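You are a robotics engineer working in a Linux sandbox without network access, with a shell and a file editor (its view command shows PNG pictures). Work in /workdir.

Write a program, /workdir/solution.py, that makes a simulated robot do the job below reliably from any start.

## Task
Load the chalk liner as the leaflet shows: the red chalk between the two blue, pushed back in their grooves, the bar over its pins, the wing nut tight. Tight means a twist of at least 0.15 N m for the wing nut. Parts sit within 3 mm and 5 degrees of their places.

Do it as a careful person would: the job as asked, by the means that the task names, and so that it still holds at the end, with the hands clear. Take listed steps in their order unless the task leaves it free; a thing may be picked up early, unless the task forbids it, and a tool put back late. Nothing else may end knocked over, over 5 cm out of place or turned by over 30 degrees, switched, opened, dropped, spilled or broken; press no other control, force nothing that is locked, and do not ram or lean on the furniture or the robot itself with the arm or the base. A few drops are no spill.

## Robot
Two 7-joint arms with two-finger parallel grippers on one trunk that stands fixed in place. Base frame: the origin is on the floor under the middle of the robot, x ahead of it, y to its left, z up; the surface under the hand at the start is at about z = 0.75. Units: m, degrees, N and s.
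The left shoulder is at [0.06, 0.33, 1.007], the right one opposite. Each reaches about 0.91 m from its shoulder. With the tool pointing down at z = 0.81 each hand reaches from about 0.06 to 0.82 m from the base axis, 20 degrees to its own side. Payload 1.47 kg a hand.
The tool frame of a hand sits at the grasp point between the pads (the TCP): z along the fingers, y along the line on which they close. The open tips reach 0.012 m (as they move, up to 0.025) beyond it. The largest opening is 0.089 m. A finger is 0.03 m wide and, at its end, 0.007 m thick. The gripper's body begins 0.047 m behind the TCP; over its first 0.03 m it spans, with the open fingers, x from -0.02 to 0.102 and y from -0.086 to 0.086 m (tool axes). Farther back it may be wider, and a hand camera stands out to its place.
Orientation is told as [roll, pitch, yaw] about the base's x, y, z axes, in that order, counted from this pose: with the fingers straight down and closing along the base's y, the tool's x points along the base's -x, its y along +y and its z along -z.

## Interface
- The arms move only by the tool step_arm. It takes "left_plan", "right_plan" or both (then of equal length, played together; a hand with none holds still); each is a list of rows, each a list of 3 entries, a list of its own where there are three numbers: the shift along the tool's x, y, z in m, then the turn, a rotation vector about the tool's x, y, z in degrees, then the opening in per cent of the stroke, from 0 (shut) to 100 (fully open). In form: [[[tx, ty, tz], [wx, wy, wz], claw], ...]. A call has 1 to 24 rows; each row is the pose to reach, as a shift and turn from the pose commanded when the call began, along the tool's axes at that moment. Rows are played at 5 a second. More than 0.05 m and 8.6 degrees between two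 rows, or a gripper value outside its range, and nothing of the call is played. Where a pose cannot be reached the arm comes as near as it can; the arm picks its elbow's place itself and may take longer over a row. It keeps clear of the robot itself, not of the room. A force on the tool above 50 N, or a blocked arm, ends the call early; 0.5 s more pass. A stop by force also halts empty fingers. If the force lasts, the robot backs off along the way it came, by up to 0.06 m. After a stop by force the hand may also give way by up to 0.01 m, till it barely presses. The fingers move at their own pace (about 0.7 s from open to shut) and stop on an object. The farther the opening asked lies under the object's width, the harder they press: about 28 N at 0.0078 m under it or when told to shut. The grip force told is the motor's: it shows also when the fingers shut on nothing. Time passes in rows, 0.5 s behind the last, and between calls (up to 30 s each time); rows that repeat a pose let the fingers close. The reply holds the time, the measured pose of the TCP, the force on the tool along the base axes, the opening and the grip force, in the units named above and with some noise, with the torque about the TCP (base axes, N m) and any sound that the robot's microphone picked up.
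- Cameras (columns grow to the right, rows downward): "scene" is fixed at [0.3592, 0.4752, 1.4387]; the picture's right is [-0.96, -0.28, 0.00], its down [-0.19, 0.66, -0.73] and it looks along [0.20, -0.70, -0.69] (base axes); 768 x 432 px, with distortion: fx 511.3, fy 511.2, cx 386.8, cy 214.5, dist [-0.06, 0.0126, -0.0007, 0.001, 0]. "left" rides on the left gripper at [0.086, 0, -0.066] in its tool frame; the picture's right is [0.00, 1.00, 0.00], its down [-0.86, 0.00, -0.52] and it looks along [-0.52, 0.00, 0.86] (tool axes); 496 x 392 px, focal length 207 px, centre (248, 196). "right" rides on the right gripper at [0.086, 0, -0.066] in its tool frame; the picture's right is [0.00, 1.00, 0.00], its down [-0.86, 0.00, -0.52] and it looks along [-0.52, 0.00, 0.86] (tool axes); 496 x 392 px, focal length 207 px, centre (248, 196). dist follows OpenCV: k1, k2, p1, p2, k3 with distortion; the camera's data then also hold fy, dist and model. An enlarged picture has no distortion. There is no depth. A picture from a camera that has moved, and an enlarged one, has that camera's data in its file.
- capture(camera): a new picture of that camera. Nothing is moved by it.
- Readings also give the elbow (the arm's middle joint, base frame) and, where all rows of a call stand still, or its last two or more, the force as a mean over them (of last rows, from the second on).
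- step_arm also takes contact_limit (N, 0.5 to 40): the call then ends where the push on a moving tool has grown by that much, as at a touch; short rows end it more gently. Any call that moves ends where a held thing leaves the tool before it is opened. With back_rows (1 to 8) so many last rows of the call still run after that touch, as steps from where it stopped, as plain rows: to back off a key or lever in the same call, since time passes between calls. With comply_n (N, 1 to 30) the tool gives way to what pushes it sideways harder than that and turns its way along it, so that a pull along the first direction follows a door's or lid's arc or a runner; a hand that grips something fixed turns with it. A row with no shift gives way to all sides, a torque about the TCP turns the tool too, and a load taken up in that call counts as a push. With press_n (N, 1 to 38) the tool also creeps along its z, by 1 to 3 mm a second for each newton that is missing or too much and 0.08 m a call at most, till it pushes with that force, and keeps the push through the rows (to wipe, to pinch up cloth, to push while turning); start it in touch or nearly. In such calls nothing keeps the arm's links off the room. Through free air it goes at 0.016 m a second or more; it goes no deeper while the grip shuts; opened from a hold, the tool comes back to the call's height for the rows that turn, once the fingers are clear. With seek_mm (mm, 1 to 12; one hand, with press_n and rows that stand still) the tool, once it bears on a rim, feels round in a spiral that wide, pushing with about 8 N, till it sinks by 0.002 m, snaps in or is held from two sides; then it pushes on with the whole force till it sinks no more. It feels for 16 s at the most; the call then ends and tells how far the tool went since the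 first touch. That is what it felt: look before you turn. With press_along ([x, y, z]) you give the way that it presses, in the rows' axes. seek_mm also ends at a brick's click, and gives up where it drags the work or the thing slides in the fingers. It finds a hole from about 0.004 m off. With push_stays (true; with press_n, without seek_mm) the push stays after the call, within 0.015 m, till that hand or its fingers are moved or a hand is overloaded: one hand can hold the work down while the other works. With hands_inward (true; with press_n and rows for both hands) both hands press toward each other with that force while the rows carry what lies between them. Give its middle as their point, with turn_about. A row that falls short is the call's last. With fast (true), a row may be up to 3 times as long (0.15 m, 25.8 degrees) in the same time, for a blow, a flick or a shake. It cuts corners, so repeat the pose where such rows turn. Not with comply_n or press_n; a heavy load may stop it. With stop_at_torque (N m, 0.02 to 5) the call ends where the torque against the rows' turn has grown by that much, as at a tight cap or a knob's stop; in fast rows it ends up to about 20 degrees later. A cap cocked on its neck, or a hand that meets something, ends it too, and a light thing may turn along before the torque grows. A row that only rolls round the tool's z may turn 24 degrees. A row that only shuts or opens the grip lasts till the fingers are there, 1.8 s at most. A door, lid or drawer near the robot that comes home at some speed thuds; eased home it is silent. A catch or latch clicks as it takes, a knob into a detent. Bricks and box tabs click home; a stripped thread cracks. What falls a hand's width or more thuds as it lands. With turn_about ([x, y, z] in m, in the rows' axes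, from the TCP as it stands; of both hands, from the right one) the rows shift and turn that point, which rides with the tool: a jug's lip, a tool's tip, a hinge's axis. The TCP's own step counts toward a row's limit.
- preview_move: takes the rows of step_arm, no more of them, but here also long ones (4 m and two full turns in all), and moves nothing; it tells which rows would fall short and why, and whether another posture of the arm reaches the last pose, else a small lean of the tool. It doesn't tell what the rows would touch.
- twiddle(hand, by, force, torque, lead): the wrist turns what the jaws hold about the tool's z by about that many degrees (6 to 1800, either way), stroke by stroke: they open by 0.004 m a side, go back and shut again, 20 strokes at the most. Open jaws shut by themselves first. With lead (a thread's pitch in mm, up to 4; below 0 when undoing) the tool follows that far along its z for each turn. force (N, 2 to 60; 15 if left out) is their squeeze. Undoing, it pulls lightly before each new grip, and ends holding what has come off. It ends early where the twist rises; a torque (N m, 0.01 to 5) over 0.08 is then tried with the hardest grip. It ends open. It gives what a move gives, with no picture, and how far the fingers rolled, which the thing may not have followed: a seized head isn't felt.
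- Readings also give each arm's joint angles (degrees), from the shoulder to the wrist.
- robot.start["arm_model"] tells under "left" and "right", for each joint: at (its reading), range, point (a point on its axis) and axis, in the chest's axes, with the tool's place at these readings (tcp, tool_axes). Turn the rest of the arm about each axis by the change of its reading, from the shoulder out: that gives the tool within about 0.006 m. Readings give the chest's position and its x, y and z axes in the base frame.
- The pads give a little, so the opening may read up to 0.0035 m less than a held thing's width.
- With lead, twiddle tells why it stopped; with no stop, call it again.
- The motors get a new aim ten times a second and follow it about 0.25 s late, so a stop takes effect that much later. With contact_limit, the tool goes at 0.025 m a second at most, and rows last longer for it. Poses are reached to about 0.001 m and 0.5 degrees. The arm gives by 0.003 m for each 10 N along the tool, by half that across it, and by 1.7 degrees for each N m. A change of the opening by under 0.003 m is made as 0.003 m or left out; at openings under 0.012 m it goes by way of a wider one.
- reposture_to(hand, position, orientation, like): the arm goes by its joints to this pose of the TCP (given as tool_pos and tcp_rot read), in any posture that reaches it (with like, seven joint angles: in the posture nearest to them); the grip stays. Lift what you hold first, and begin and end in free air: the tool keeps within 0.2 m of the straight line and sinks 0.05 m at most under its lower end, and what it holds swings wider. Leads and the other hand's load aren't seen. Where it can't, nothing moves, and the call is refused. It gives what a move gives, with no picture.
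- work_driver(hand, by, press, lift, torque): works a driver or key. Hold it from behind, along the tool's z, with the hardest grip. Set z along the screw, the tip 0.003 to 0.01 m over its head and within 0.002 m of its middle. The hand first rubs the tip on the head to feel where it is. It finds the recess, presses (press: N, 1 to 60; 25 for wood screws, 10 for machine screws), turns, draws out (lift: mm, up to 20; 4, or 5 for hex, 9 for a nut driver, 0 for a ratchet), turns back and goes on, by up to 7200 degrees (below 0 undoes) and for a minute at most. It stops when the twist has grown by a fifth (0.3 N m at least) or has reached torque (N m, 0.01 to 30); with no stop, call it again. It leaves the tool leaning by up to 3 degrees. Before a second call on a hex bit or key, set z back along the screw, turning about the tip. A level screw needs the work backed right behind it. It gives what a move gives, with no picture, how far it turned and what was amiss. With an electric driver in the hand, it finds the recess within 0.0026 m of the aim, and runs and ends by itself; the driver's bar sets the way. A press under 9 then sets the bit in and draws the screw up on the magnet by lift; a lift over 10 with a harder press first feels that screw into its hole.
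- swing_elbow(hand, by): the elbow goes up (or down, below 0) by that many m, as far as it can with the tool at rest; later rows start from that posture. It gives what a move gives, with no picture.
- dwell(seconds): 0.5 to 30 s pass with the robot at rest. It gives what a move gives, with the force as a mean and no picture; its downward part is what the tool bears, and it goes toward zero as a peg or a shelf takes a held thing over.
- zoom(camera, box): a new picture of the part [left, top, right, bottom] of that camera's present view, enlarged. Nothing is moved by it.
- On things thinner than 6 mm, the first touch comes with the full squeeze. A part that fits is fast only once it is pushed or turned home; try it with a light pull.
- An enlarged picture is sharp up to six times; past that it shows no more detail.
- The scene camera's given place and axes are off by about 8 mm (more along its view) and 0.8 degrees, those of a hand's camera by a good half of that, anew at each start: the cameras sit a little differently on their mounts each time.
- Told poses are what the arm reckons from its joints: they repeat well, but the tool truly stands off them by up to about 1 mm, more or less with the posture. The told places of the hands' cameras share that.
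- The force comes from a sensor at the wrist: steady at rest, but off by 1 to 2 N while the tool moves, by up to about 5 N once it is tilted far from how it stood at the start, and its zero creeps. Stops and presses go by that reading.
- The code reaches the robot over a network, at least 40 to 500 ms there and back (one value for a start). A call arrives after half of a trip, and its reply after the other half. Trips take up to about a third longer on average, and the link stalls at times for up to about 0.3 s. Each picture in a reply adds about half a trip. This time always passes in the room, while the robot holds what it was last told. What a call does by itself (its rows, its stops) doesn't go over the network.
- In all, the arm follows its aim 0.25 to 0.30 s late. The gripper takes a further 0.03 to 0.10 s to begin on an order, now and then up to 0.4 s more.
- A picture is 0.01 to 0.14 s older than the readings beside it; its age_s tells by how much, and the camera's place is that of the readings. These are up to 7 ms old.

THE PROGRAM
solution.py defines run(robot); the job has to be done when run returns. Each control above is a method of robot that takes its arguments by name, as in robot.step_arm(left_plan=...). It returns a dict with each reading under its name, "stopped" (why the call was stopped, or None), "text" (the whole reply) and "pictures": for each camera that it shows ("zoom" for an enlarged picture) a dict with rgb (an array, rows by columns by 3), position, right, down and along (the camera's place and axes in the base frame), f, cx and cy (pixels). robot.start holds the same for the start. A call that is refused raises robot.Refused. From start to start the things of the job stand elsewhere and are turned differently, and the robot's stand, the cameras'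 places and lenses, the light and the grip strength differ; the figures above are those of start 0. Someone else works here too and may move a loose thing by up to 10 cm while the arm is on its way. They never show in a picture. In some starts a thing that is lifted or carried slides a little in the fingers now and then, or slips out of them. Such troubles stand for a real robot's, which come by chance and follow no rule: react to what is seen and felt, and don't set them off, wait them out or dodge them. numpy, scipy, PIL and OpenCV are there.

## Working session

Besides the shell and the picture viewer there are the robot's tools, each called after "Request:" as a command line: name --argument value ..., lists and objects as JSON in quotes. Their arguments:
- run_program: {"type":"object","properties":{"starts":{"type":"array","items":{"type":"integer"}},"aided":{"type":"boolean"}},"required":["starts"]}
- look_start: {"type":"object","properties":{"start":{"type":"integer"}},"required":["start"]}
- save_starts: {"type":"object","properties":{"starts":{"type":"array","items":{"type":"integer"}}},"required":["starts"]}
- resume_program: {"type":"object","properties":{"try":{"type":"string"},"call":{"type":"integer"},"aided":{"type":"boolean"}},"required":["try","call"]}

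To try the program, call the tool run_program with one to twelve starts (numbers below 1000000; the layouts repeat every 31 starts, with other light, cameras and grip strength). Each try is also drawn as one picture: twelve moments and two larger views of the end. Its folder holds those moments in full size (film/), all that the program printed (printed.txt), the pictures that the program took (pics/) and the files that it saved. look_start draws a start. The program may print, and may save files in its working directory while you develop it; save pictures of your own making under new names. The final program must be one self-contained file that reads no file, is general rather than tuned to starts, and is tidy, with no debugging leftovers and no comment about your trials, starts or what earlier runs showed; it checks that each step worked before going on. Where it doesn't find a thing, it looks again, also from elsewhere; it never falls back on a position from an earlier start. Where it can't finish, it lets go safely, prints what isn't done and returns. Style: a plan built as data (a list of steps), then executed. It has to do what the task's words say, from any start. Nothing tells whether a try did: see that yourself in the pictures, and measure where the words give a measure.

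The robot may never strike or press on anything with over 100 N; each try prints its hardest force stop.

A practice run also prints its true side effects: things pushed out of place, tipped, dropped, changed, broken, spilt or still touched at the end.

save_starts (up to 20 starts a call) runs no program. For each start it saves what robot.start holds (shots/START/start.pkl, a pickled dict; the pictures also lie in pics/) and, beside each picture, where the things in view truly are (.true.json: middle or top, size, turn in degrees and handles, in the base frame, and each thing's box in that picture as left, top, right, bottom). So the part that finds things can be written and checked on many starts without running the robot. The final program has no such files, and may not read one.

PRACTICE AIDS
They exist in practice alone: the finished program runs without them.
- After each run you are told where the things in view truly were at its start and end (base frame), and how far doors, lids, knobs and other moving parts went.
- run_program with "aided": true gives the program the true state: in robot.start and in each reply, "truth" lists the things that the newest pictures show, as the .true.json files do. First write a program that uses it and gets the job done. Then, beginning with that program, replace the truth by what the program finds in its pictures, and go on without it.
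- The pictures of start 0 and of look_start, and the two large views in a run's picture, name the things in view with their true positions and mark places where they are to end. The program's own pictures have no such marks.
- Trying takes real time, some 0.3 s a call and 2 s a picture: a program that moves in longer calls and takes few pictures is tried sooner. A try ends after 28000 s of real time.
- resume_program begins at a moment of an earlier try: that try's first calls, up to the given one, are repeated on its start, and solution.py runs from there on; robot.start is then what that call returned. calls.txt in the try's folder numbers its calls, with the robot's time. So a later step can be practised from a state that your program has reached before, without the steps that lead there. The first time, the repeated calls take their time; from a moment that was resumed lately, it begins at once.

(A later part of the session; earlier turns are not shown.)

```bash
cd /workdir; cat dev/src/a_geom.py dev/src/b_hand.py
```

```text
"""Load the chalk liner: three chalks into their grooves, the bar over its pins, the wing nut tight.

The job is a list of steps (PLAN, at the end of this file).  Each step is a loop of look, act and
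look again, so a part that was moved, slid in the fingers or fell is found anew and fetched.
Things are found by fitting the edges of their shapes to the hand cameras' pictures.
Units are metres, degrees and newtons; a pose is a 4 x 4 matrix in the base frame.
"""
from collections import Counter, namedtuple
from functools import lru_cache, partial
from itertools import islice, product

import cv2
import numpy as np
from numpy.linalg import inv, norm
from scipy.ndimage import gaussian_filter1d
from scipy.optimize import least_squares
from scipy.spatial import ConvexHull
from scipy.spatial.transform import Rotation

MM = 0.001
X, Y, Z = np.eye(3)


class Setback(Exception):
    """An action did not work out; the step it belongs to looks again and starts over."""


# ---------------------------------------------------------------------------------- poses

def rot(vector):
    return Rotation.from_rotvec(np.asarray(vector, float), degrees=True).as_matrix()


def rotvec(matrix):
    return Rotation.from_matrix(matrix[:3, :3]).as_rotvec(degrees=True)


def frame(place=(0, 0, 0), axes=np.eye(3)):
    pose = np.eye(4)
    pose[:3, :3], pose[:3, 3] = axes, place
    return pose


def shift(x=0.0, y=0.0, z=0.0):
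    return frame((x, y, z))


def turn(x=0.0, y=0.0, z=0.0):
    return frame(axes=rot((x, y, z)))


def apply(pose, points):
    return np.asarray(points) @ pose[:3, :3].T + pose[:3, 3]


def unit(vector):
    return vector / (norm(vector, axis=-1, keepdims=True) + 1e-12)


def wrap(angle, period=360.0):
    return (angle + period / 2) % period - period / 2


def azimuth(vector):
    return float(np.degrees(np.arctan2(vector[1], vector[0])))


def angle_between(a, b):
    return float(np.degrees(np.arctan2(norm(np.cross(a, b)), a @ b)))


def swing(a, b):
    """The shortest turn (a rotation vector) from direction a to direction b."""
    return unit(np.cross(a, b)) * angle_between(a, b)


def raised(pose, height):
    return shift(z=height) @ pose


DOWN = turn(y=180)      # the tool with its fingers straight down, closing along y


def tool_pose(place, yaw):
    return frame(place) @ turn(z=yaw) @ DOWN


# --------------------------------------------------------------------------------- shapes

def box(xs, ys, zs):
    return np.array(list(product(xs, ys, zs)), float)


def ring(x, y, z, radius, count=24):
    a = np.arange(count) * 2 * np.pi / count
    return np.c_[x + radius * np.cos(a), y + radius * np.sin(a), np.full(count, z)]


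def lathe(x, y, *profile):
    """A round body about an upright axis, from (radius, height) pairs."""
    return np.vstack([ring(x, y, z, radius) for radius, z in profile])


def mirrored(outline):
    return list(outline) + [(-x, y) for x, y in outline]


def rounded(outline, top, radius):
    """A slab with rounded edges, which stands out from the outline by their radius."""
    bend = [(radius * np.cos(a), radius * (1 - np.sin(a))) for a in np.radians((0, 30, 60, 90))]
    return np.vstack([ring(x, y, z, out, 12) for x, y in outline for out, up in bend for z in (up, top - up)])


class Shape:
    """A union of convex solids, each given by its corners in mm, with points along its edges.

    holes are (x, y, z, radius) of round openings in a face that looks along +z (or along -z
    where the radius is negative).
    """

    def __init__(self, solids, spacing=2.0, holes=()):
        self.corners = [np.asarray(solid, float) * MM for solid in solids]
        self.points = np.vstack(self.corners)
        self.low, self.high = self.points.min(axis=0), self.points.max(axis=0)
        self.middle = (self.low + self.high) / 2
        self.boxes = [(corners.min(axis=0), corners.max(axis=0)) for corners in self.corners]
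        hulls = [ConvexHull(corners) for corners in self.corners]
        self.planes = [np.unique(hull.equations.round(7), axis=0) for hull in hulls]
        rows = [row for hull in hulls for row in self._edge_points(hull, spacing * MM)]
        for x, y, z, radius in holes:
            rim = ring(0, 0, 0, 1.0, 20)
            rows += [np.r_[(np.array([x, y, z]) + abs(radius) * r) * MM, np.cross(Z, r),
                           np.sign(radius) * Z, np.sign(radius) * Z, 1] for r in rim]
        rows = np.array(rows)
        at, one, other = rows[:, 0:3], rows[:, 6:9], rows[:, 9:12]
        aside = 0.2 * MM * (one - other)
        seam = (self.distance(at + aside) < -1e-5) | (self.distance(at - aside) < -1e-5)
        rows = rows[~seam & (self.distance(at) > -1e-5)]
        self.at, self.along, self.one, self.other = np.split(rows[:, :12], 4, axis=1)
        self.sharp = rows[:, 12] > 0

    @staticmethod
    def _edge_points(hull, spacing):
        """Rows of: a point, the edge's direction, the two faces' normals, whether it is sharp."""
        for face, neighbours in enumerate(hull.neighbors):
            for k, neighbour in enumerate(neighbours):
                one, other = hull.equations[face, :3], hull.equations[neighbour, :3]
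                if neighbour < face or one @ other > 0.9999:
                    continue
                a, b = hull.points[np.delete(hull.simplices[face], k)]
                count = max(1, round(norm(b - a) / spacing))
                for t in (np.arange(count) + 0.5) / count:
                    yield np.r_[a + (b - a) * t, unit(b - a), one, other, one @ other < 0.8]

    def distance(self, points, enough=MM):
        """A lower bound on each point's distance from the shape, up to enough; negative inside."""
        least = np.full(len(points), enough)
        for (low, high), p in zip(self.boxes, self.planes):
            near = ((points > low - enough) & (points < high + enough)).all(axis=1)
            least[near] = np.minimum(least[near], (points[near] @ p[:, :3].T + p[:, 3]).max(axis=1))
        return least

    def height(self, points):
        """The shape's top over or under each point; minus infinity beside it."""
        tops = []
        for p in self.planes:
            beyond = points[:, :2] @ p[:, :2].T + p[:, 3]
            up = p[:, 2] > 1e-6
            top = (-beyond[:, up] / p[up, 2]).min(axis=1)
            tops.append(np.where((beyond + top[:, None] * p[:, 2]).max(axis=1) < 1e-6, top, -np.inf))
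        return np.max(tops, axis=0)

    def hides(self, eye, points):
        """Which of the points lie behind the shape as seen from eye."""
        hidden = np.zeros(len(points), bool)
        rays = points - eye
        for (low, high), p in zip(self.boxes, self.planes):
            near = norm(np.cross(unit(rays), (low + high) / 2 - eye), axis=1) < norm(high - low) / 2
            start = p[:, :3] @ eye + p[:, 3] + 0.1 * MM
            rate = rays[near] @ p[:, :3].T
            t = -start / np.where(np.abs(rate) < 1e-12, 1e-12, rate)
            enters = np.where(rate < 0, t, 0.0).max(axis=1)
            hidden[near] |= enters < np.where(rate >= 0, t, 1.0).min(axis=1).clip(max=1.0)
        return hidden

    def edges_seen(self, eye):
        """Indices of the edge points that face eye, and which of them lie on an outline."""
        one = ((eye - self.at) * self.one).sum(axis=1) > 0
        other = ((eye - self.at) * self.other).sum(axis=1) > 0
        index = np.nonzero((one != other) | (self.sharp & one))[0]
        index = index[~self.hides(eye, self.at[index])]
        return index, (one != other)[index]


def gap(shape, pose, other, other_pose, enough=15 * MM):
    """The room between two shapes, as far as it is less than enough."""
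    room = enough
    apart = norm(apply(pose, shape.middle) - apply(other_pose, other.middle))
    if apart > (norm(shape.high - shape.low) + norm(other.high - other.low)) / 2 + enough:
        return room
    for one, two, between in ((shape, other, inv(other_pose) @ pose), (other, shape, inv(pose) @ other_pose)):
        points = apply(between, np.r_[one.at, one.points])
        points = points[((points > two.low - enough) & (points < two.high + enough)).all(axis=1)]
        if len(points):
            room = min(room, two.distance(points, enough).min())
    return room


# The board's frame: the middle of the mat on the board's top, x toward the rim and the leaflet.
BOARD_THICKNESS = 12 * MM
MAT_HALF, MAT_TOP = np.array([65, 120]) * MM, 1 * MM
MAT = Shape([box((-65, 65), (-120, 120), (0.4, 1))], spacing=6)
BOARD = Shape(
    [box((-90, 130), (-275, 265), (-12, 0)), box((122, 130), (-275, 265), (0, 16)),
     box((-65, 65), (-120, 120), (0, 1))]
    + [box((-68, 68), (y - 4, y + 4), (0, 8)) for y in (-235, -185)]
    + [box((x + side * 6, x + side * 8.5), (y - 4, y + 4), (8, 12))
       for x, y, side in product((-44, 1, 46), (-235, -185), (-1, 1))]
    + [box((x - 4, x + 4), (162, 228), (0, 8)) for x in (-40, 30)], spacing=8)
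SURROUNDINGS = Shape(
    [box((-900, 900), (-900, 900), (-100, -12)),
     [(x, y, z) for x, z in ((135, -12), (330, 255), (330, -12)) for y in (-290, 290)]], spacing=500)

# The holder's frame: under the middle of its head's rear edge, y along the handle.
HOLDER_TOP, GROOVE_FLOOR, GROOVE_END, GROOVE_PITCH = 16 * MM, 10 * MM, -22 * MM, 35 * MM
STUD_Y, STUD_TOP, THREAD_PITCH = -13 * MM, 36 * MM, 1 * MM
HEAD = rounded(mirrored([(48.5, -68.4), (48.5, -1.6)]), 16.1, 1.6)
STUD = Shape([lathe(0, -13, (3, 15), (3, 35.1), (2.1, 36.1))], spacing=0.7)
HOLDER = Shape(
    [HEAD.clip(max=(99, 99, 10)), HEAD.clip(min=(-99, -22, 10)), box((-48, 48), (-5.1, -0.3), (15, 20))]
    + [HEAD.clip((left, -99, 10), (right, -22, 99))
       for left, right in ((-99, -40.3), (-29.7, -5.3), (5.3, 29.7), (40.3, 99))]
    + [rounded(mirrored(outline), 16, 2.8) for outline in (
        [(47.5, -2.8), (13.8, 6.4)], [(11, 0), (8.5, 41)], [(8.5, 41), (11.7, 93), (10.2, 99), (4, 103.3)])]
    + [lathe(x, -13, (2.5, 15), (2.5, 31.3), (1.6, 32.3)) for x in (-35, 35)] + [STUD.points / MM],
    holes=[(0, 92.8, 16.1, 2.8)])

# A chalk's frame: its middle, x along it.
CHALK_HALF, CHALK_RADIUS = 40 * MM, 5 * MM
CHALK = Shape([lathe(0, 0, (4.4, -40), (5, -39.3), (5, 39.3), (4.4, 40))[:, ::-1]])

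# The bar's frame: its middle, x along it, the holes toward +y.
BAR_HALF, BAR_HOLES_Y = np.array([50, 22.5, 4]) * MM, 9.5 * MM
BAR = Shape([box((-50, 50), (-22.5, 22.5), (-4, 4))],
            holes=[(x, 9.5, 4, radius) for x, radius in ((-35, 3.1), (0, 3.6), (35, 3.1))])

# The nut's frame: the middle of its foot, z along its bore, x from wing to wing.
NUT_HUB, NUT_HEIGHT, NUT_RADIUS, WING_TIP = 9 * MM, 17.5 * MM, 6 * MM, np.array([17.4, 0, 10.5]) * MM
WING = [(5.2, 1.8), (11.3, 3.3), (17.4, 10.3), (16.8, 15.6), (15.2, 17.3), (11.6, 17.3), (4.6, 8.6)]
NUT = Shape([lathe(0, 0, (6.5, 0), (5.2, 9))]
            + [[(side * r, y, z) for r, z in WING for y in (-1.4, 1.4)] for side in (-1, 1)],
            spacing=1.0, holes=[(0, 0, 9, 3.2), (0, 0, 0, -3.2)])

# Where the parts belong, in the holder's frame.
CHALK_SEATS = [shift(x, GROOVE_END - CHALK_HALF, GROOVE_FLOOR + CHALK_RADIUS) @ turn(z=90)
               for x in (-GROOVE_PITCH, 0, GROOVE_PITCH)]
BAR_SEAT = shift(0, STUD_Y - BAR_HOLES_Y, GROOVE_FLOOR + 2 * CHALK_RADIUS + BAR_HALF[2])
NUT_SEAT = shift(0, STUD_Y, BAR_SEAT[2, 3] + BAR_HALF[2])

# The gripper, in the tool's frame.
STROKE, FINGER_HALF = 88.8 * MM, 15.3 * MM
GRIPPER = Shape([box((-20, 102), (-86, 86), (-77, -47)), box((-30, 118), (-60, 60), (-110, -66)),
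                 box((-50, 50), (-50, 50), (-290, -110))], spacing=15)
CAMERA = frame((0.0865, 0, -0.0664), rot((0, -31.14, 0)) @ rot((0, 0, 90)))


def tip_reach(opening):
    """How far the fingertips stand beyond the TCP; they swing on an arc as they open."""
    return float(np.interp(opening, np.array([0, 10, 20, 35, 50, 70, 89]) * MM,
                           np.array([24.2, 24.8, 24.9, 24.3, 22.7, 18.5, 13]) * MM))


@lru_cache(maxsize=None)
def fingers(opening):
    """The fingers and their links at an opening in whole mm."""
    half, tip = FINGER_HALF / MM, tip_reach(opening * MM) / MM
    return Shape([box((-width, width), side * (opening / 2 + np.array([inner, outer])), (tip - back, tip - front))
                  for side in (-1, 1)
                  for width, inner, outer, front, back in ((half, 0, 7, 0, 62), (half, 0, 13, 17, 62),
                                                           (18, 0, 20, 40, 72), (18, -4, 34, 55, 85))], spacing=3)


def fingers_at(opening):
    return fingers(round(opening / MM))


# --------------------------------------------------------------------------------- motion

class Hand:
    """One arm: its last readings, moves to poses in the base frame, and its camera."""

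    def __init__(self, robot, side):
        self.robot, self.side = robot, side
        self.sense = 1 if side == "right" else -1
        model = robot.start["arm_model"][side]
        points = np.array(model["point"])
        self.shoulder = points[0] + robot.start["chest position"]
        self.length = norm(points[3] - points[1]) + norm(points[4] - points[3])
        wrist = np.array(model["tool_axes"]) @ (np.array(model["tcp"]) - points[5])
        self.wrist_aside, self.wrist_back = norm(wrist[:2]), wrist[2]
        self.mount = np.eye(4)      # the camera's true pose in its told frame
        self.read(robot.start)
        self.asked = min(self.opening, STROKE)

    def read(self, reply):
        def reading(name):
            return reply[f"{self.side}_{name}"]
        axes = Rotation.from_euler("xyz", reading("tcp_rot"), degrees=True).as_matrix()
        self.pose = frame(reading("tool_pos"), axes) @ DOWN
        self.force = np.array(reply.get(f"{self.side}_mean force", reading("contact_force")))
        self.moment = np.array(reading("moment"))
        self.opening, self.squeeze = reading("width"), reading("gripper_force")
        self.wrist = self.sense * reading("joint angles")[6]
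        self.stopped = reply.get("stopped")

    @property
    def place(self):
        return self.pose[:3, 3]

    @property
    def holding(self):
        return self.squeeze > 6 and self.opening > max(self.asked + 0.5 * MM, 1.2 * MM)

    def spare_reach(self, pose):
        """How much farther the arm could stretch at this pose of the tool."""
        way = pose[:3, :3].T @ (pose[:3, 3] - self.shoulder) - self.wrist_back * Z
        return self.length - np.hypot(norm(way[:2]) - self.wrist_aside, way[2])

    def wrist_at(self, pose):
        """Roughly the last joint's angle at this pose; it grows with a turn about the tool's z."""
        outward = unit((pose[:3, 3] - self.shoulder) * (1, 1, 0))
        return -azimuth(pose[:3, :3].T @ rot(swing(-Z, pose[:3, 2])) @ outward)

    def can(self, pose):
        """Whether the arm takes this pose with ease, and with its wrist well above the tool."""
        way = pose[:3, 3] - self.shoulder
        return (self.spare_reach(pose) > 7 * MM and norm(way[:2]) > 0.25
                and abs(self.wrist_at(pose)) < 160 and unit(way[:2]) @ pose[:2, 2] < 0.72)

    def drawn_in(self, pose, spare=15 * MM):
        """The pose, brought toward the shoulder as far as it lies out of reach."""
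        for _ in range(100):
            if self.spare_reach(pose) >= spare:
                break
            pose = frame(5 * MM * unit((self.shoulder - pose[:3, 3]) * (1, 1, 0))) @ pose
        return pose

    def play(self, rows, **options):
        """Plays rows of (shift, turn) in the tool's axes; tells why it stopped early, if it did."""
        claw = float(np.clip(100 * self.asked / STROKE, 0, 100))
        plan = [[[float(v) for v in way], [float(v) for v in angle], claw] for way, angle in rows]
        try:
            self.read(self.robot.step_arm(**{f"{self.side}_plan": plan}, **options))
        except self.robot.Refused as refusal:
            raise Setback(f"a move was refused: {refusal}") from refusal
        return self.stopped

    def rest(self, rows=3, **options):
        return self.play([(np.zeros(3), np.zeros(3))] * rows, **options)

    def jaws(self, opening):
        self.asked = opening
        self.rest(1)

    def spin(self, angle, step=20.0, **options):
        """Rolls the tool about its own z, which is clockwise from above when it points down."""
        count = int(np.ceil(abs(angle) / step))
        return self.play([(np.zeros(3), Z * angle * (k + 1) / count) for k in range(count)], **options)

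    def route(self, start, goal, step, wrist=None):
        """Poses on the straight way, rolling the way round that keeps the wrist inside its range."""
        lean = swing(start[:3, 2], goal[:3, 2])
        roll = rotvec((rot(lean) @ start[:3, :3]).T @ goal[:3, :3])[2]
        way = goal[:3, 3] - start[:3, 3]

        def on_the_way(t, roll):
            return frame(start[:3, 3] + way * t, rot(lean * t) @ start[:3, :3] @ rot(Z * roll * t))

        wrist = self.wrist_at(start) if wrist is None else wrist
        wrist += wrap(self.wrist_at(on_the_way(1, 0)) - self.wrist_at(start))
        if abs(roll) > 10 or abs(wrist + roll) > 200:
            roll += 360 * round((self.wrist_at(goal) - wrist - roll) / 360)
        count = int(max(1, np.ceil(norm(way) / step), np.ceil(np.hypot(norm(lean), roll) / 8)))
        return [on_the_way(k / count, roll) for k in range(1, count + 1)]

    def move(self, goal, step=0.04, **options):
        poses = self.route(self.pose, goal, step, self.wrist)
        for part in np.array_split(poses, int(np.ceil(len(poses) / 22))):
            if self.play([(pose[:3, 3], rotvec(pose)) for pose in inv(self.pose) @ part], **options):
                break
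        return self.stopped

    def off(self, goal):
        """The distance and the angle between the tool and a pose."""
        return norm(goal[:3, 3] - self.place), norm(rotvec(inv(self.pose) @ goal))

    def go(self, goal, within=2 * MM, step=0.04):
        """A move through free air that has to arrive."""
        for attempt in range(3):
            if self.move(goal, step):
                raise Setback(f"the {self.side} hand was stopped: {self.stopped}")
            distance, angle = self.off(goal)
            if distance < within * (1 + attempt) and angle < within / MM + attempt:
                return
        if distance > 4 * MM or angle > 3:
            raise Setback(f"the {self.side} hand falls short of its pose")

    def feel(self, goal, force, step=3 * MM):
        """Moves slowly toward a pose; tells whether it was stopped on the way."""
        return bool(self.move(goal, step, contact_limit=force))

    def picture(self):
        return self._view(self.robot.capture(camera=self.side)["pictures"][self.side])

    def close_up(self, points):
        """An enlarged picture that just holds these points."""
        whole = self.robot.start["pictures"][self.side]
        size = np.array(whole["rgb"].shape[1::-1], float)
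        seen = apply(inv(self.pose @ CAMERA @ self.mount), points)
        pixels = seen[:, :2] / seen[:, 2:].clip(min=0.01) * whole["f"] + (whole["cx"], whole["cy"])
        low, high = pixels.min(axis=0).clip(0, size), pixels.max(axis=0).clip(0, size)
        half = size / 2 * np.clip(((high - low) / size).max(), 1 / 5.5, 1)
        middle = ((low + high) / 2).clip(half, size - half)
        corners = [int(round(v)) for v in (*(middle - half), *(middle + half))]
        return self._view(self.robot.zoom(camera=self.side, box=corners)["pictures"]["zoom"])

    def _view(self, picture):
        return View(picture, self.mount, self.opening)
```

```bash
cd /workdir; cat dev/src/c_view.py dev/src/d_parts.py
```

```text
# -------------------------------------------------------------------------------- pictures

class View:
    """A picture with its camera; for a hand camera also the tool's pose and the fingers."""

    def __init__(self, picture, mount=None, opening=None):
        self.rgb = np.asarray(picture["rgb"], np.float32)
        u, _, v = np.linalg.svd(np.c_[picture["right"], picture["down"], picture["along"]])
        self.told = frame(picture["position"], u @ v)
        self.pose = self.told if mount is None else self.told @ mount
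        self.f, self.centre = picture["f"], np.array([picture["cx"], picture["cy"]]) - 0.5
        self.tool = self.told @ inv(CAMERA)
        self.fingers = [] if opening is None else [(fingers_at(opening), self.tool)]

    @property
    def eye(self):
        return self.pose[:3, 3]

    def project(self, points):
        seen = apply(inv(self.pose), points)
        return seen[..., :2] / seen[..., 2:].clip(min=1e-3) * self.f + self.centre

    def on_level(self, pixels, height):
        """Where the rays through these pixels meet a level plane."""
        rays = np.c_[(np.atleast_2d(pixels) - self.centre) / self.f, np.ones(len(np.atleast_2d(pixels)))]
        rays = rays @ self.pose[:3, :3].T
        return self.eye + rays * ((height - self.eye[2]) / rays[:, 2:].clip(max=-1e-3))

    def inside(self, pixels, margin=1.0):
        return ((pixels >= margin) & (pixels <= np.array(self.rgb.shape[1::-1]) - 1 - margin)).all(axis=-1)

    def sees(self, points, others=()):
        """Which points are in the picture, and behind neither the fingers nor the other things."""
        seen = self.inside(self.project(points))
        for shape, pose in [*self.fingers, *others]:
            back = inv(pose)
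            seen &= ~shape.hides(apply(back, self.eye), apply(back, points))
        return seen

    def sample(self, image, pixels):
        pixels = np.asarray(pixels, np.float32)
        return cv2.remap(image, pixels[..., 0], pixels[..., 1], cv2.INTER_LINEAR,
                         borderMode=cv2.BORDER_REPLICATE)

    def from_above(self, image, corner, counts, pitch, height):
        """The image laid flat on a level plane (rows along x), and where it is known."""
        x, y = np.meshgrid(*(corner[k] + np.arange(counts[k]) * pitch for k in (0, 1)), indexing="ij")
        pixels = self.project(np.stack([x, y, np.full_like(x, height)], axis=-1))
        clear = np.ones(self.rgb.shape[:2], np.float32)
        for shape, pose in self.fingers:
            for corners in shape.corners:
                outline = self.project(apply(pose, corners)).clip(-5000, 5000).astype(np.int32)
                cv2.fillConvexPoly(clear, cv2.convexHull(outline), 0)
        return self.sample(image, pixels), self.inside(pixels) & (self.sample(clear, pixels) > 0.99)


def ramp(value, low, high):
    return np.clip((value - low) / (high - low), 0, 1).astype(np.float32)


def tint(rgb, one, other):
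    """By how much one colour channel exceeds another, whatever the brightness."""
    return (rgb[..., one] - rgb[..., other]) / (rgb[..., one] + rgb[..., other] + 20)


def green(rgb):
    return ramp(tint(rgb, 1, 0), 0.0, 0.06) * ramp(tint(rgb, 1, 2), -0.06, -0.02)


def red(rgb):
    return ramp(tint(rgb, 0, 1), 0.20, 0.30) * ramp(tint(rgb, 1, 2), 0.22, 0.14) * ramp(rgb[..., 0], 50, 80)


def blue(rgb):
    return ramp(tint(rgb, 2, 0), 0.12, 0.24) * ramp(tint(rgb, 2, 1), 0.04, 0.10)


def brass(rgb):
    return ramp(tint(rgb, 1, 2), 0.26, 0.36) * ramp(tint(rgb, 0, 1), 0.26, 0.20)


# -------------------------------------------------------------------- fitting shapes' edges

Fit = namedtuple("Fit", "pose score count")
Edges = namedtuple("Edges", "points pixels normals slope scale offsets weights")
CONTRAST = np.array([[0.33, 0.33, 0.33], [1.0, -1.0, 0.0], [0.5, 0.5, -1.0]], np.float32).T
PEAKS = 4


def find_edges(view, shape, pose, reach, others=(), colour=None):
    """Looks across each of the shape's visible edge points for edges in the picture.

    Gives up to PEAKS offsets (m) with weights for each point, and slope: how far the point moves
    across its edge for a shift in space.  With colour, an outline has to have that colour inside.
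    """
    index, outline = shape.edges_seen(apply(inv(pose), view.eye))
    points = apply(pose, shape.at[index])
    seen = view.sees(points, others)
    index, outline, points = index[seen], outline[seen], points[seen]
    if not len(index):
        return None
    pixels = view.project(points)
    scale = norm(points - view.eye, axis=1) / view.f
    tangents = unit(view.project(points + 1e-4 * shape.along[index] @ pose[:3, :3].T) - pixels)
    normals = tangents[:, ::-1] * (1, -1)
    slope = np.stack([((view.project(points + 1e-5 * axis) - pixels) * normals).sum(axis=1)
                      for axis in np.eye(3)], axis=1) * scale[:, None] / 1e-5
    outward = (shape.one[index] + shape.other[index]) @ pose[:3, :3].T
    sign = np.where((slope * outward).sum(axis=1) < 0, -1.0, 1.0)[:, None]
    normals, slope = normals * sign, slope * sign

    span = int(np.clip(reach / np.median(scale), 2, 70)) + 4
    steps = np.arange(-span, span + 0.25, 0.5)
    lines = pixels[:, None] + normals[:, None] * steps[:, None]
    profile = np.mean([view.sample(view.rgb, lines + side * tangents[:, None]) for side in (-1, 0, 1)], axis=0)
    plain = profile * colour(profile)[..., None] if colour in (red, blue) else profile
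    change = 2 * norm(gaussian_filter1d(plain, 1.8, axis=1, order=1) @ CONTRAST, axis=2)
    strength = change / (gaussian_filter1d(profile.mean(axis=2), 4, axis=1) + 20)
    strength = strength ** 2 / (strength ** 2 + 0.04 ** 2)
    if colour is not None:
        within = gaussian_filter1d(colour(profile), 1.5, axis=1)
        drop = (np.roll(within, 5, axis=1) - np.roll(within, -5, axis=1)).clip(0, 1)
        strength *= np.where(outline[:, None], 0.3 + 0.7 * drop, 1.0)
    before, after = np.roll(change, 1, axis=1), np.roll(change, -1, axis=1)
    strength *= (change > before) & (change >= after) & (np.abs(steps) < span - 2) & view.inside(lines, 2)
    exact = steps + 0.25 * (before - after) / (before + after - 2 * change).clip(max=-1e-6)
    best = np.argsort(-strength * (1 - 0.3 * np.abs(steps) / span), axis=1)[:, :PEAKS]
    return Edges(points, pixels, normals, slope, scale,
                 np.take_along_axis(exact, best, 1) * scale[:, None], np.take_along_axis(strength, best, 1))


def agreement(edges, moved, width):
    """How well each peak matches its edge point after that has moved across by so much."""
    width = np.maximum(width, 0.8 * edges.scale)[:, None]
    return edges.weights * np.exp(-0.5 * ((moved[..., None] - edges.offsets) / width) ** 2)


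def fit(views, shape, pose, slack, others=(), colour=None, axes=np.eye(3), pivot=None, rounds=4):
    """Moves a shape till its edges lie on those in the pictures.

    slack holds how far off it may be: three shifts (mm) along and three turns about the axes.
    """
    slack = np.asarray(slack, float) * np.repeat([MM, np.pi / 180], 3)
    pivot = shape.middle if pivot is None else pivot
    random, total = np.random.default_rng(0), np.zeros(6)
    score, count = 0.0, 0
    for stage in range(rounds):
        centre, spread = apply(pose, pivot), 0.3 ** stage
        radius = norm(shape.at - pivot, axis=1).max()
        reach = spread * (norm(slack[:3]) + 0.7 * radius * slack[3:].max()) + 0.7 * MM
        found = [find_edges(view, shape, pose, reach, others, colour) for view in views]
        found = [edges for edges in found if edges]
        if not found:
            return Fit(pose, 0.0, 0)
        edges = Edges(*(np.concatenate(field) for field in zip(*found)))
        effect = np.c_[edges.slope @ axes, np.cross(edges.points - centre, edges.slope) @ axes] * slack
        width = max(0.12 * reach, 0.15 * MM)
        some = Edges(*(field[::1 + len(effect) // 300] for field in edges))
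        trials = np.r_[np.zeros((1, 6)), random.uniform(-spread, spread, (500, 6))]
        merit = agreement(some, trials @ effect[::1 + len(effect) // 300].T, 1.5 * width).max(axis=2).sum(axis=1)
        results = [settle(edges, effect, trial, total, width) for trial in trials[np.argsort(-merit)[:4]]]
        score, step = max(results, key=lambda result: result[0])
        total, count = total + step, len(effect)
        step = step * slack
        pose = frame(centre + axes @ step[:3], rot(np.degrees(axes @ step[3:]))) @ frame(-centre) @ pose
    return Fit(pose, score, count)


def settle(edges, effect, step, total, width):
    """Reweighted least squares from one guess; gives the mean agreement and the step."""
    for narrowing in (1.5, 1.2, 1, 1, 0.8, 0.7, 0.6, 0.6):
        match = agreement(edges, effect @ step, width * narrowing)
        best = match.argmax(axis=1)[:, None]
        weight = np.take_along_axis(match, best, 1) / np.maximum(width, edges.scale)[:, None] ** 2
        target = np.take_along_axis(edges.offsets, best, 1)[:, 0]
        step = np.linalg.solve(effect.T @ (effect * weight) + 4 * np.eye(6),
                               (effect * weight).T @ target - 4 * total)
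    return float(agreement(edges, effect @ step, max(width, 0.25 * MM)).max(axis=1).mean()), step


def edge_directions(image, known):
    """Two layers: how clear an edge each pixel is, times cosine and sine of twice its direction."""
    image = cv2.GaussianBlur(image, (0, 0), 0.7)
    channels = (image @ CONTRAST) / (image.mean(axis=2, keepdims=True) + 20)
    down, across = (cv2.Sobel(channels, cv2.CV_32F, *order) / 8 for order in ((0, 1), (1, 0)))
    whole = (down ** 2 + across ** 2).sum(axis=2) + 0.02 ** 2
    known = cv2.erode(known.astype(np.uint8), np.ones((5, 5), np.uint8))
    return [(layer.sum(axis=2) / whole * known).astype(np.float32)
            for layer in (across ** 2 - down ** 2, -2 * down * across)]


def best_matches(layers, draw, yaws, corner, pitch, count):
    """Slides a turned pattern over top-down layers; gives the best (score, x, y, yaw) apart."""
    best = np.full(layers[0].shape, -np.inf, np.float32)
    best_yaw = np.zeros_like(best)
    for yaw in yaws:
        score = sum(cv2.filter2D(layer, -1, pattern, borderType=cv2.BORDER_CONSTANT)
                    for layer, pattern in zip(layers, draw(yaw)))
        best_yaw[score > best] = yaw
        best = np.maximum(best, score)
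    matches = []
    for _ in range(count):
        i, j = np.unravel_index(best.argmax(), best.shape)
        matches.append((float(best[i, j]), corner[0] + i * pitch, corner[1] + j * pitch, float(best_yaw[i, j])))
        cv2.circle(best, (int(j), int(i)), int(0.008 / pitch), -1e6, -1)
    return matches


def find_mat(views, height):
    """The green mat's pose, roughly: the best green rectangle of its size within reach."""
    corner, pitch, counts = (0.2, -0.6), 4 * MM, (200, 300)
    laid = [view.from_above(green(view.rgb), corner, counts, pitch, height) for view in views]
    layer = sum((2 * image - 1) * known for image, known in laid) / np.maximum(sum(known * 1.0 for _, known in laid), 1)
    grid = np.stack(np.meshgrid(*[np.arange(-42, 43) * pitch] * 2, indexing="ij"), axis=-1)

    def draw(yaw):
        out = (np.abs(grid @ rot(Z * yaw)[:2, :2]) - MAT_HALF).max(axis=-1)
        inner, outer = (out < 0) & (out > -0.016), (out > 0) & (out < 0.016)
        return [(inner / inner.sum() - outer / outer.sum()).astype(np.float32) / 2]

    score, x, y, yaw = best_matches([layer.astype(np.float32)], draw, range(-60, 61, 4), corner, pitch, 1)[0]
    return Fit(shift(x, y, height - MAT_TOP) @ turn(z=yaw), score, 0)


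def calibrate(views, board):
    """The camera's true mounting and the board's pose, from several views of the mat's edges.

    The board's height is taken as known.  Also gives the edges' median miss in pixels.
    """
    def unpack(v):
        return (frame(v[:3] * MM, rot(v[3:6] / 10)),
                frame(board[:3, 3] + np.r_[v[6:8], 0] * MM, rot(Z * v[8] / 10) @ board[:3, :3]))

    def misses(v):
        mount, pose = unpack(v)
        rows = []
        for view, (points, pixels, normals) in zip(views, marks):
            view.pose = view.told @ mount
            rows.append(((view.project(apply(pose, points)) - pixels) * normals).sum(axis=1))
        return np.concatenate(rows + [v[:6] * 0.05])

    marks = []
    for view in views:
        own = fit([view], MAT, board, (20, 20, 12, 1.5, 1.5, 5), colour=green)
        edges = find_edges(view, MAT, own.pose, 1 * MM, colour=green)
        if edges is None or own.score < 0.25:
            marks.append((np.zeros((0, 3)), np.zeros((0, 2)), np.zeros((0, 2))))
            continue
        good = (edges.weights[:, 0] > 0.6) & (np.abs(edges.offsets[:, 0]) < 1.5 * edges.scale)
        pixels = edges.pixels + edges.normals * (edges.offsets[:, :1] / edges.scale[:, None])
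        marks.append((apply(inv(own.pose), edges.points[good]), pixels[good], edges.normals[good]))
    if sum(len(points) > 30 for points, _, _ in marks) < 3:
        raise Setback("the mat is not seen well enough to calibrate the camera")
    result = least_squares(misses, np.zeros(9), loss="soft_l1", f_scale=0.5)
    return (*unpack(result.x), float(np.median(np.abs(misses(result.x)))))


# ---------------------------------------------------------------------------------- parts

# A way to hold a part: a point between the pads and the closing line in the part's frame, the width
# there, by how much less the jaws are asked to open, how far the fingertips may reach beyond that
# point (mm), and how poor a hold it is.
Hold = namedtuple("Hold", "point line width squeeze depths cost")
GOOD_FIT = 0.45


class Part:
    """A loose thing: its shape, the ways to hold it, and where it was last seen."""
    shape, holds, symmetries, stands_on, feet = None, (), (np.eye(4),), (2,), None

    def __init__(self, name, colour=None):
        self.name, self.colour, self.pose = name, colour, None

    @property
    def place(self):
        return apply(self.pose, self.shape.middle)

    def tidy(self, pose, up=Z):
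        """Of the poses that look alike, the one that is most nearly right side up."""
        return pose

    def put(self, pose, level):
        """The pose lowered or raised till the part rests on what is under it."""
        return raised(pose, level(apply(pose, self.feet)) - apply(pose, self.shape.points)[:, 2].min())

    def settled(self, pose, level):
        """The resting pose next to this one, if there is one."""
        up = max((sign * pose[:3, axis] for axis in self.stands_on for sign in (1, -1)), key=lambda way: way[2])
        middle = apply(pose, self.shape.middle)
        resting = self.put(frame(middle, rot(swing(up, Z))) @ frame(-middle) @ pose, level)
        return resting if angle_between(up, Z) < 4 and abs(resting[2, 3] - pose[2, 3]) < 2.5 * MM else pose

    def shown(self, views, pose, others):
        """Whether the pictures show the part's colour where it should be."""
        return True

    def blobs(self, views, level, sizes):
        """Middle and direction of the patches of the part's colour, the likeliest in size first."""
        found = []
        for view in views:
            mask = cv2.GaussianBlur(self.colour(view.rgb), (0, 0), view.f / 300) > 0.4
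            mask = cv2.morphologyEx(mask.astype(np.uint8), cv2.MORPH_CLOSE, np.ones((3, 3), np.uint8),
                                    iterations=round(view.f / 200))
            count, labels, stats, _ = cv2.connectedComponentsWithStats(mask)
            for label in np.nonzero(stats[1:, cv2.CC_STAT_AREA] > 25)[0] + 1:
                pixels = np.argwhere(labels == label)[:, ::-1]
                pixels = pixels[::1 + len(pixels) // 2000]
                points = view.on_level(pixels, level(None) + 7 * MM)
                points = view.on_level(pixels, level(points[::1 + len(points) // 30], 75) + 7 * MM)
                axes = np.linalg.eigh(np.cov(points[:, :2].T))[1][:, ::-1]
                low, high = np.percentile(points[:, :2] @ axes, (1, 99), axis=0)
                misfit = np.abs(np.log((high - low + MM) / sizes)).sum()
                if misfit < 1.8 and norm(points[0] - view.eye) < 0.5:
                    found.append((misfit, np.r_[axes @ (low + high) / 2, points[0, 2]], azimuth(axes[:, 0])))
        return [blob[1:] for blob in sorted(found, key=lambda blob: blob[0])]

    def outlines(self, views, level, heights, yaws):
        """Poses at which the part's outline, seen from above, matches edges in the pictures."""
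        pitch, poses = 1.5 * MM, []
        flat = self.shape.at[:, 2] > self.face - 0.9 * MM
        flat &= (self.shape.at[:, 2] < self.face + 0.2 * MM) & (np.abs(self.shape.along[:, 2]) < 0.1)
        marks, along = self.shape.at[flat] - self.shape.middle, self.shape.along[flat]
        size = int(norm(marks[:, :2], axis=1).max() / pitch) + 4

        def draw(yaw):
            cells = np.rint(apply(turn(z=yaw), marks)[:, :2] / pitch).astype(int) + size
            twice = 2 * (np.arctan2(along[:, 1], along[:, 0]) + np.radians(yaw))
            patterns = np.zeros((2, 2 * size + 1, 2 * size + 1), np.float32)
            for pattern, wave in zip(patterns, (np.cos(twice), np.sin(twice))):
                np.add.at(pattern, tuple(cells.T), wave / len(marks))
            return patterns

        for view, height in product(views, heights):
            height += level(None) + self.face - self.shape.low[2]
            rim = view.on_level(box((0, view.rgb.shape[1]), (0, view.rgb.shape[0]), (0,))[:, :2], height)
            low, high = (np.clip(end, view.eye - 0.27, view.eye + 0.27)[:2] for end in (rim.min(0), rim.max(0)))
            layers = edge_directions(*view.from_above(view.rgb, low, ((high - low) / pitch).astype(int) + 1,
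                                                      pitch, height))
            for score, x, y, yaw in best_matches(layers, draw, yaws, low, pitch, 2):
                pose = shift(x, y, height - self.face) @ turn(z=yaw) @ shift(*-self.shape.middle[:2])
                poses.append((score, pose))
        return [pose for _, pose in sorted(poses, key=lambda entry: -entry[0])]


class Chalk(Part):
    shape, symmetries = CHALK, (np.eye(4), turn(z=180))
    feet = np.arange(-30, 31, 3)[:, None] * X * MM
    holds = [Hold(x * MM * X, Y, 2 * CHALK_RADIUS, 4 * MM, (6.5, 3.2), cost)
             for x, cost in ((28, 0), (-28, 0), (35.5, 0.3), (-35.5, 0.3), (0, 0))]

    def tidy(self, pose, up=Z):
        side = unit(np.cross(up, pose[:3, 0]))
        return frame(pose[:3, 3], np.c_[pose[:3, 0], side, np.cross(pose[:3, 0], side)])

    def shown(self, views, pose, others):
        axis, shares = apply(pose, np.arange(-37, 38, 2)[:, None] * X * MM), []
        for view in views:
            points = axis[view.sees(axis, others)]
            if len(points):
                shares += list(self.colour(view.sample(view.rgb, view.project(points)[None]))[0] > 0.3)
        return len(shares) > 8 and np.mean(shares) > 0.9

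    def guesses(self, views, level):
        for middle, yaw in self.blobs(views, level, np.array([80, 11]) * MM):
            yield [self.put(frame(middle) @ turn(z=yaw), level)]


class Bar(Part):
    shape, face = BAR, BAR_HALF[2]
    feet = box(np.arange(-40, 41, 5), (-19.5, 19.5), (0,)) * MM
    holds = [Hold(np.zeros(3), Y, 2 * BAR_HALF[1], 8 * MM, (6.5, 2.2), 0)]

    def tidy(self, pose, up=Z):
        return pose if pose[:3, 2] @ up > 0 else pose @ turn(y=180)

    def guesses(self, views, level):
        for pose in self.outlines(views, level, (-BOARD_THICKNESS, 0, 8 * MM), range(0, 180, 3)):
            yield [self.put(pose @ turn(z=yaw), level) for yaw in (0, 180)]


class Nut(Part):
    shape, symmetries, stands_on, feet = NUT, (np.eye(4), turn(z=180)), (1, 2), np.array([NUT.middle])
    pinch = Hold(np.array([0, 0, 13.5]) * MM, Y, 2.8 * MM, 2.8 * MM, (3.5,), 0)
    tips = Hold(WING_TIP[2] * Z, X, 2 * WING_TIP[0], 7 * MM, (7, 4.5, 3.2), 1)
    holds = [pinch, tips, Hold(NUT.middle, Z, NUT_HEIGHT, 6 * MM, (4.5, 3.2), 3)]

    def shown(self, views, pose, others):
        inner, shares = apply(pose, box((-13, -9, 0, 9, 13), (0,), (7, 8, 9)) * MM), []
        for view in views:
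            points = inner[view.sees(inner, others)]
            if len(points):
                shares += list(self.colour(view.sample(view.rgb, view.project(points)[None]))[0] > 0.2)
        return not shares or np.mean(shares) > 0.25

    def guesses(self, views, level):
        rests = [turn(z=yaw) for yaw in range(0, 180, 30)]
        rests += [turn(z=yaw) @ turn(x=90) for yaw in range(0, 360, 30)]
        for middle, _ in self.blobs(views, level, np.array([34, 17]) * MM):
            yield [self.put(frame(middle) @ rest @ frame(-NUT.middle), level) for rest in rests]


class Holder(Part):
    shape, face = HOLDER, HOLDER_TOP
    feet = box((-40, 40), (-60, 0), (0,)) * MM

    def guesses(self, views, level):
        for pose in self.outlines(views, level, (MAT_TOP,), range(0, 360, 3)):
            yield [self.put(pose, level)]
```

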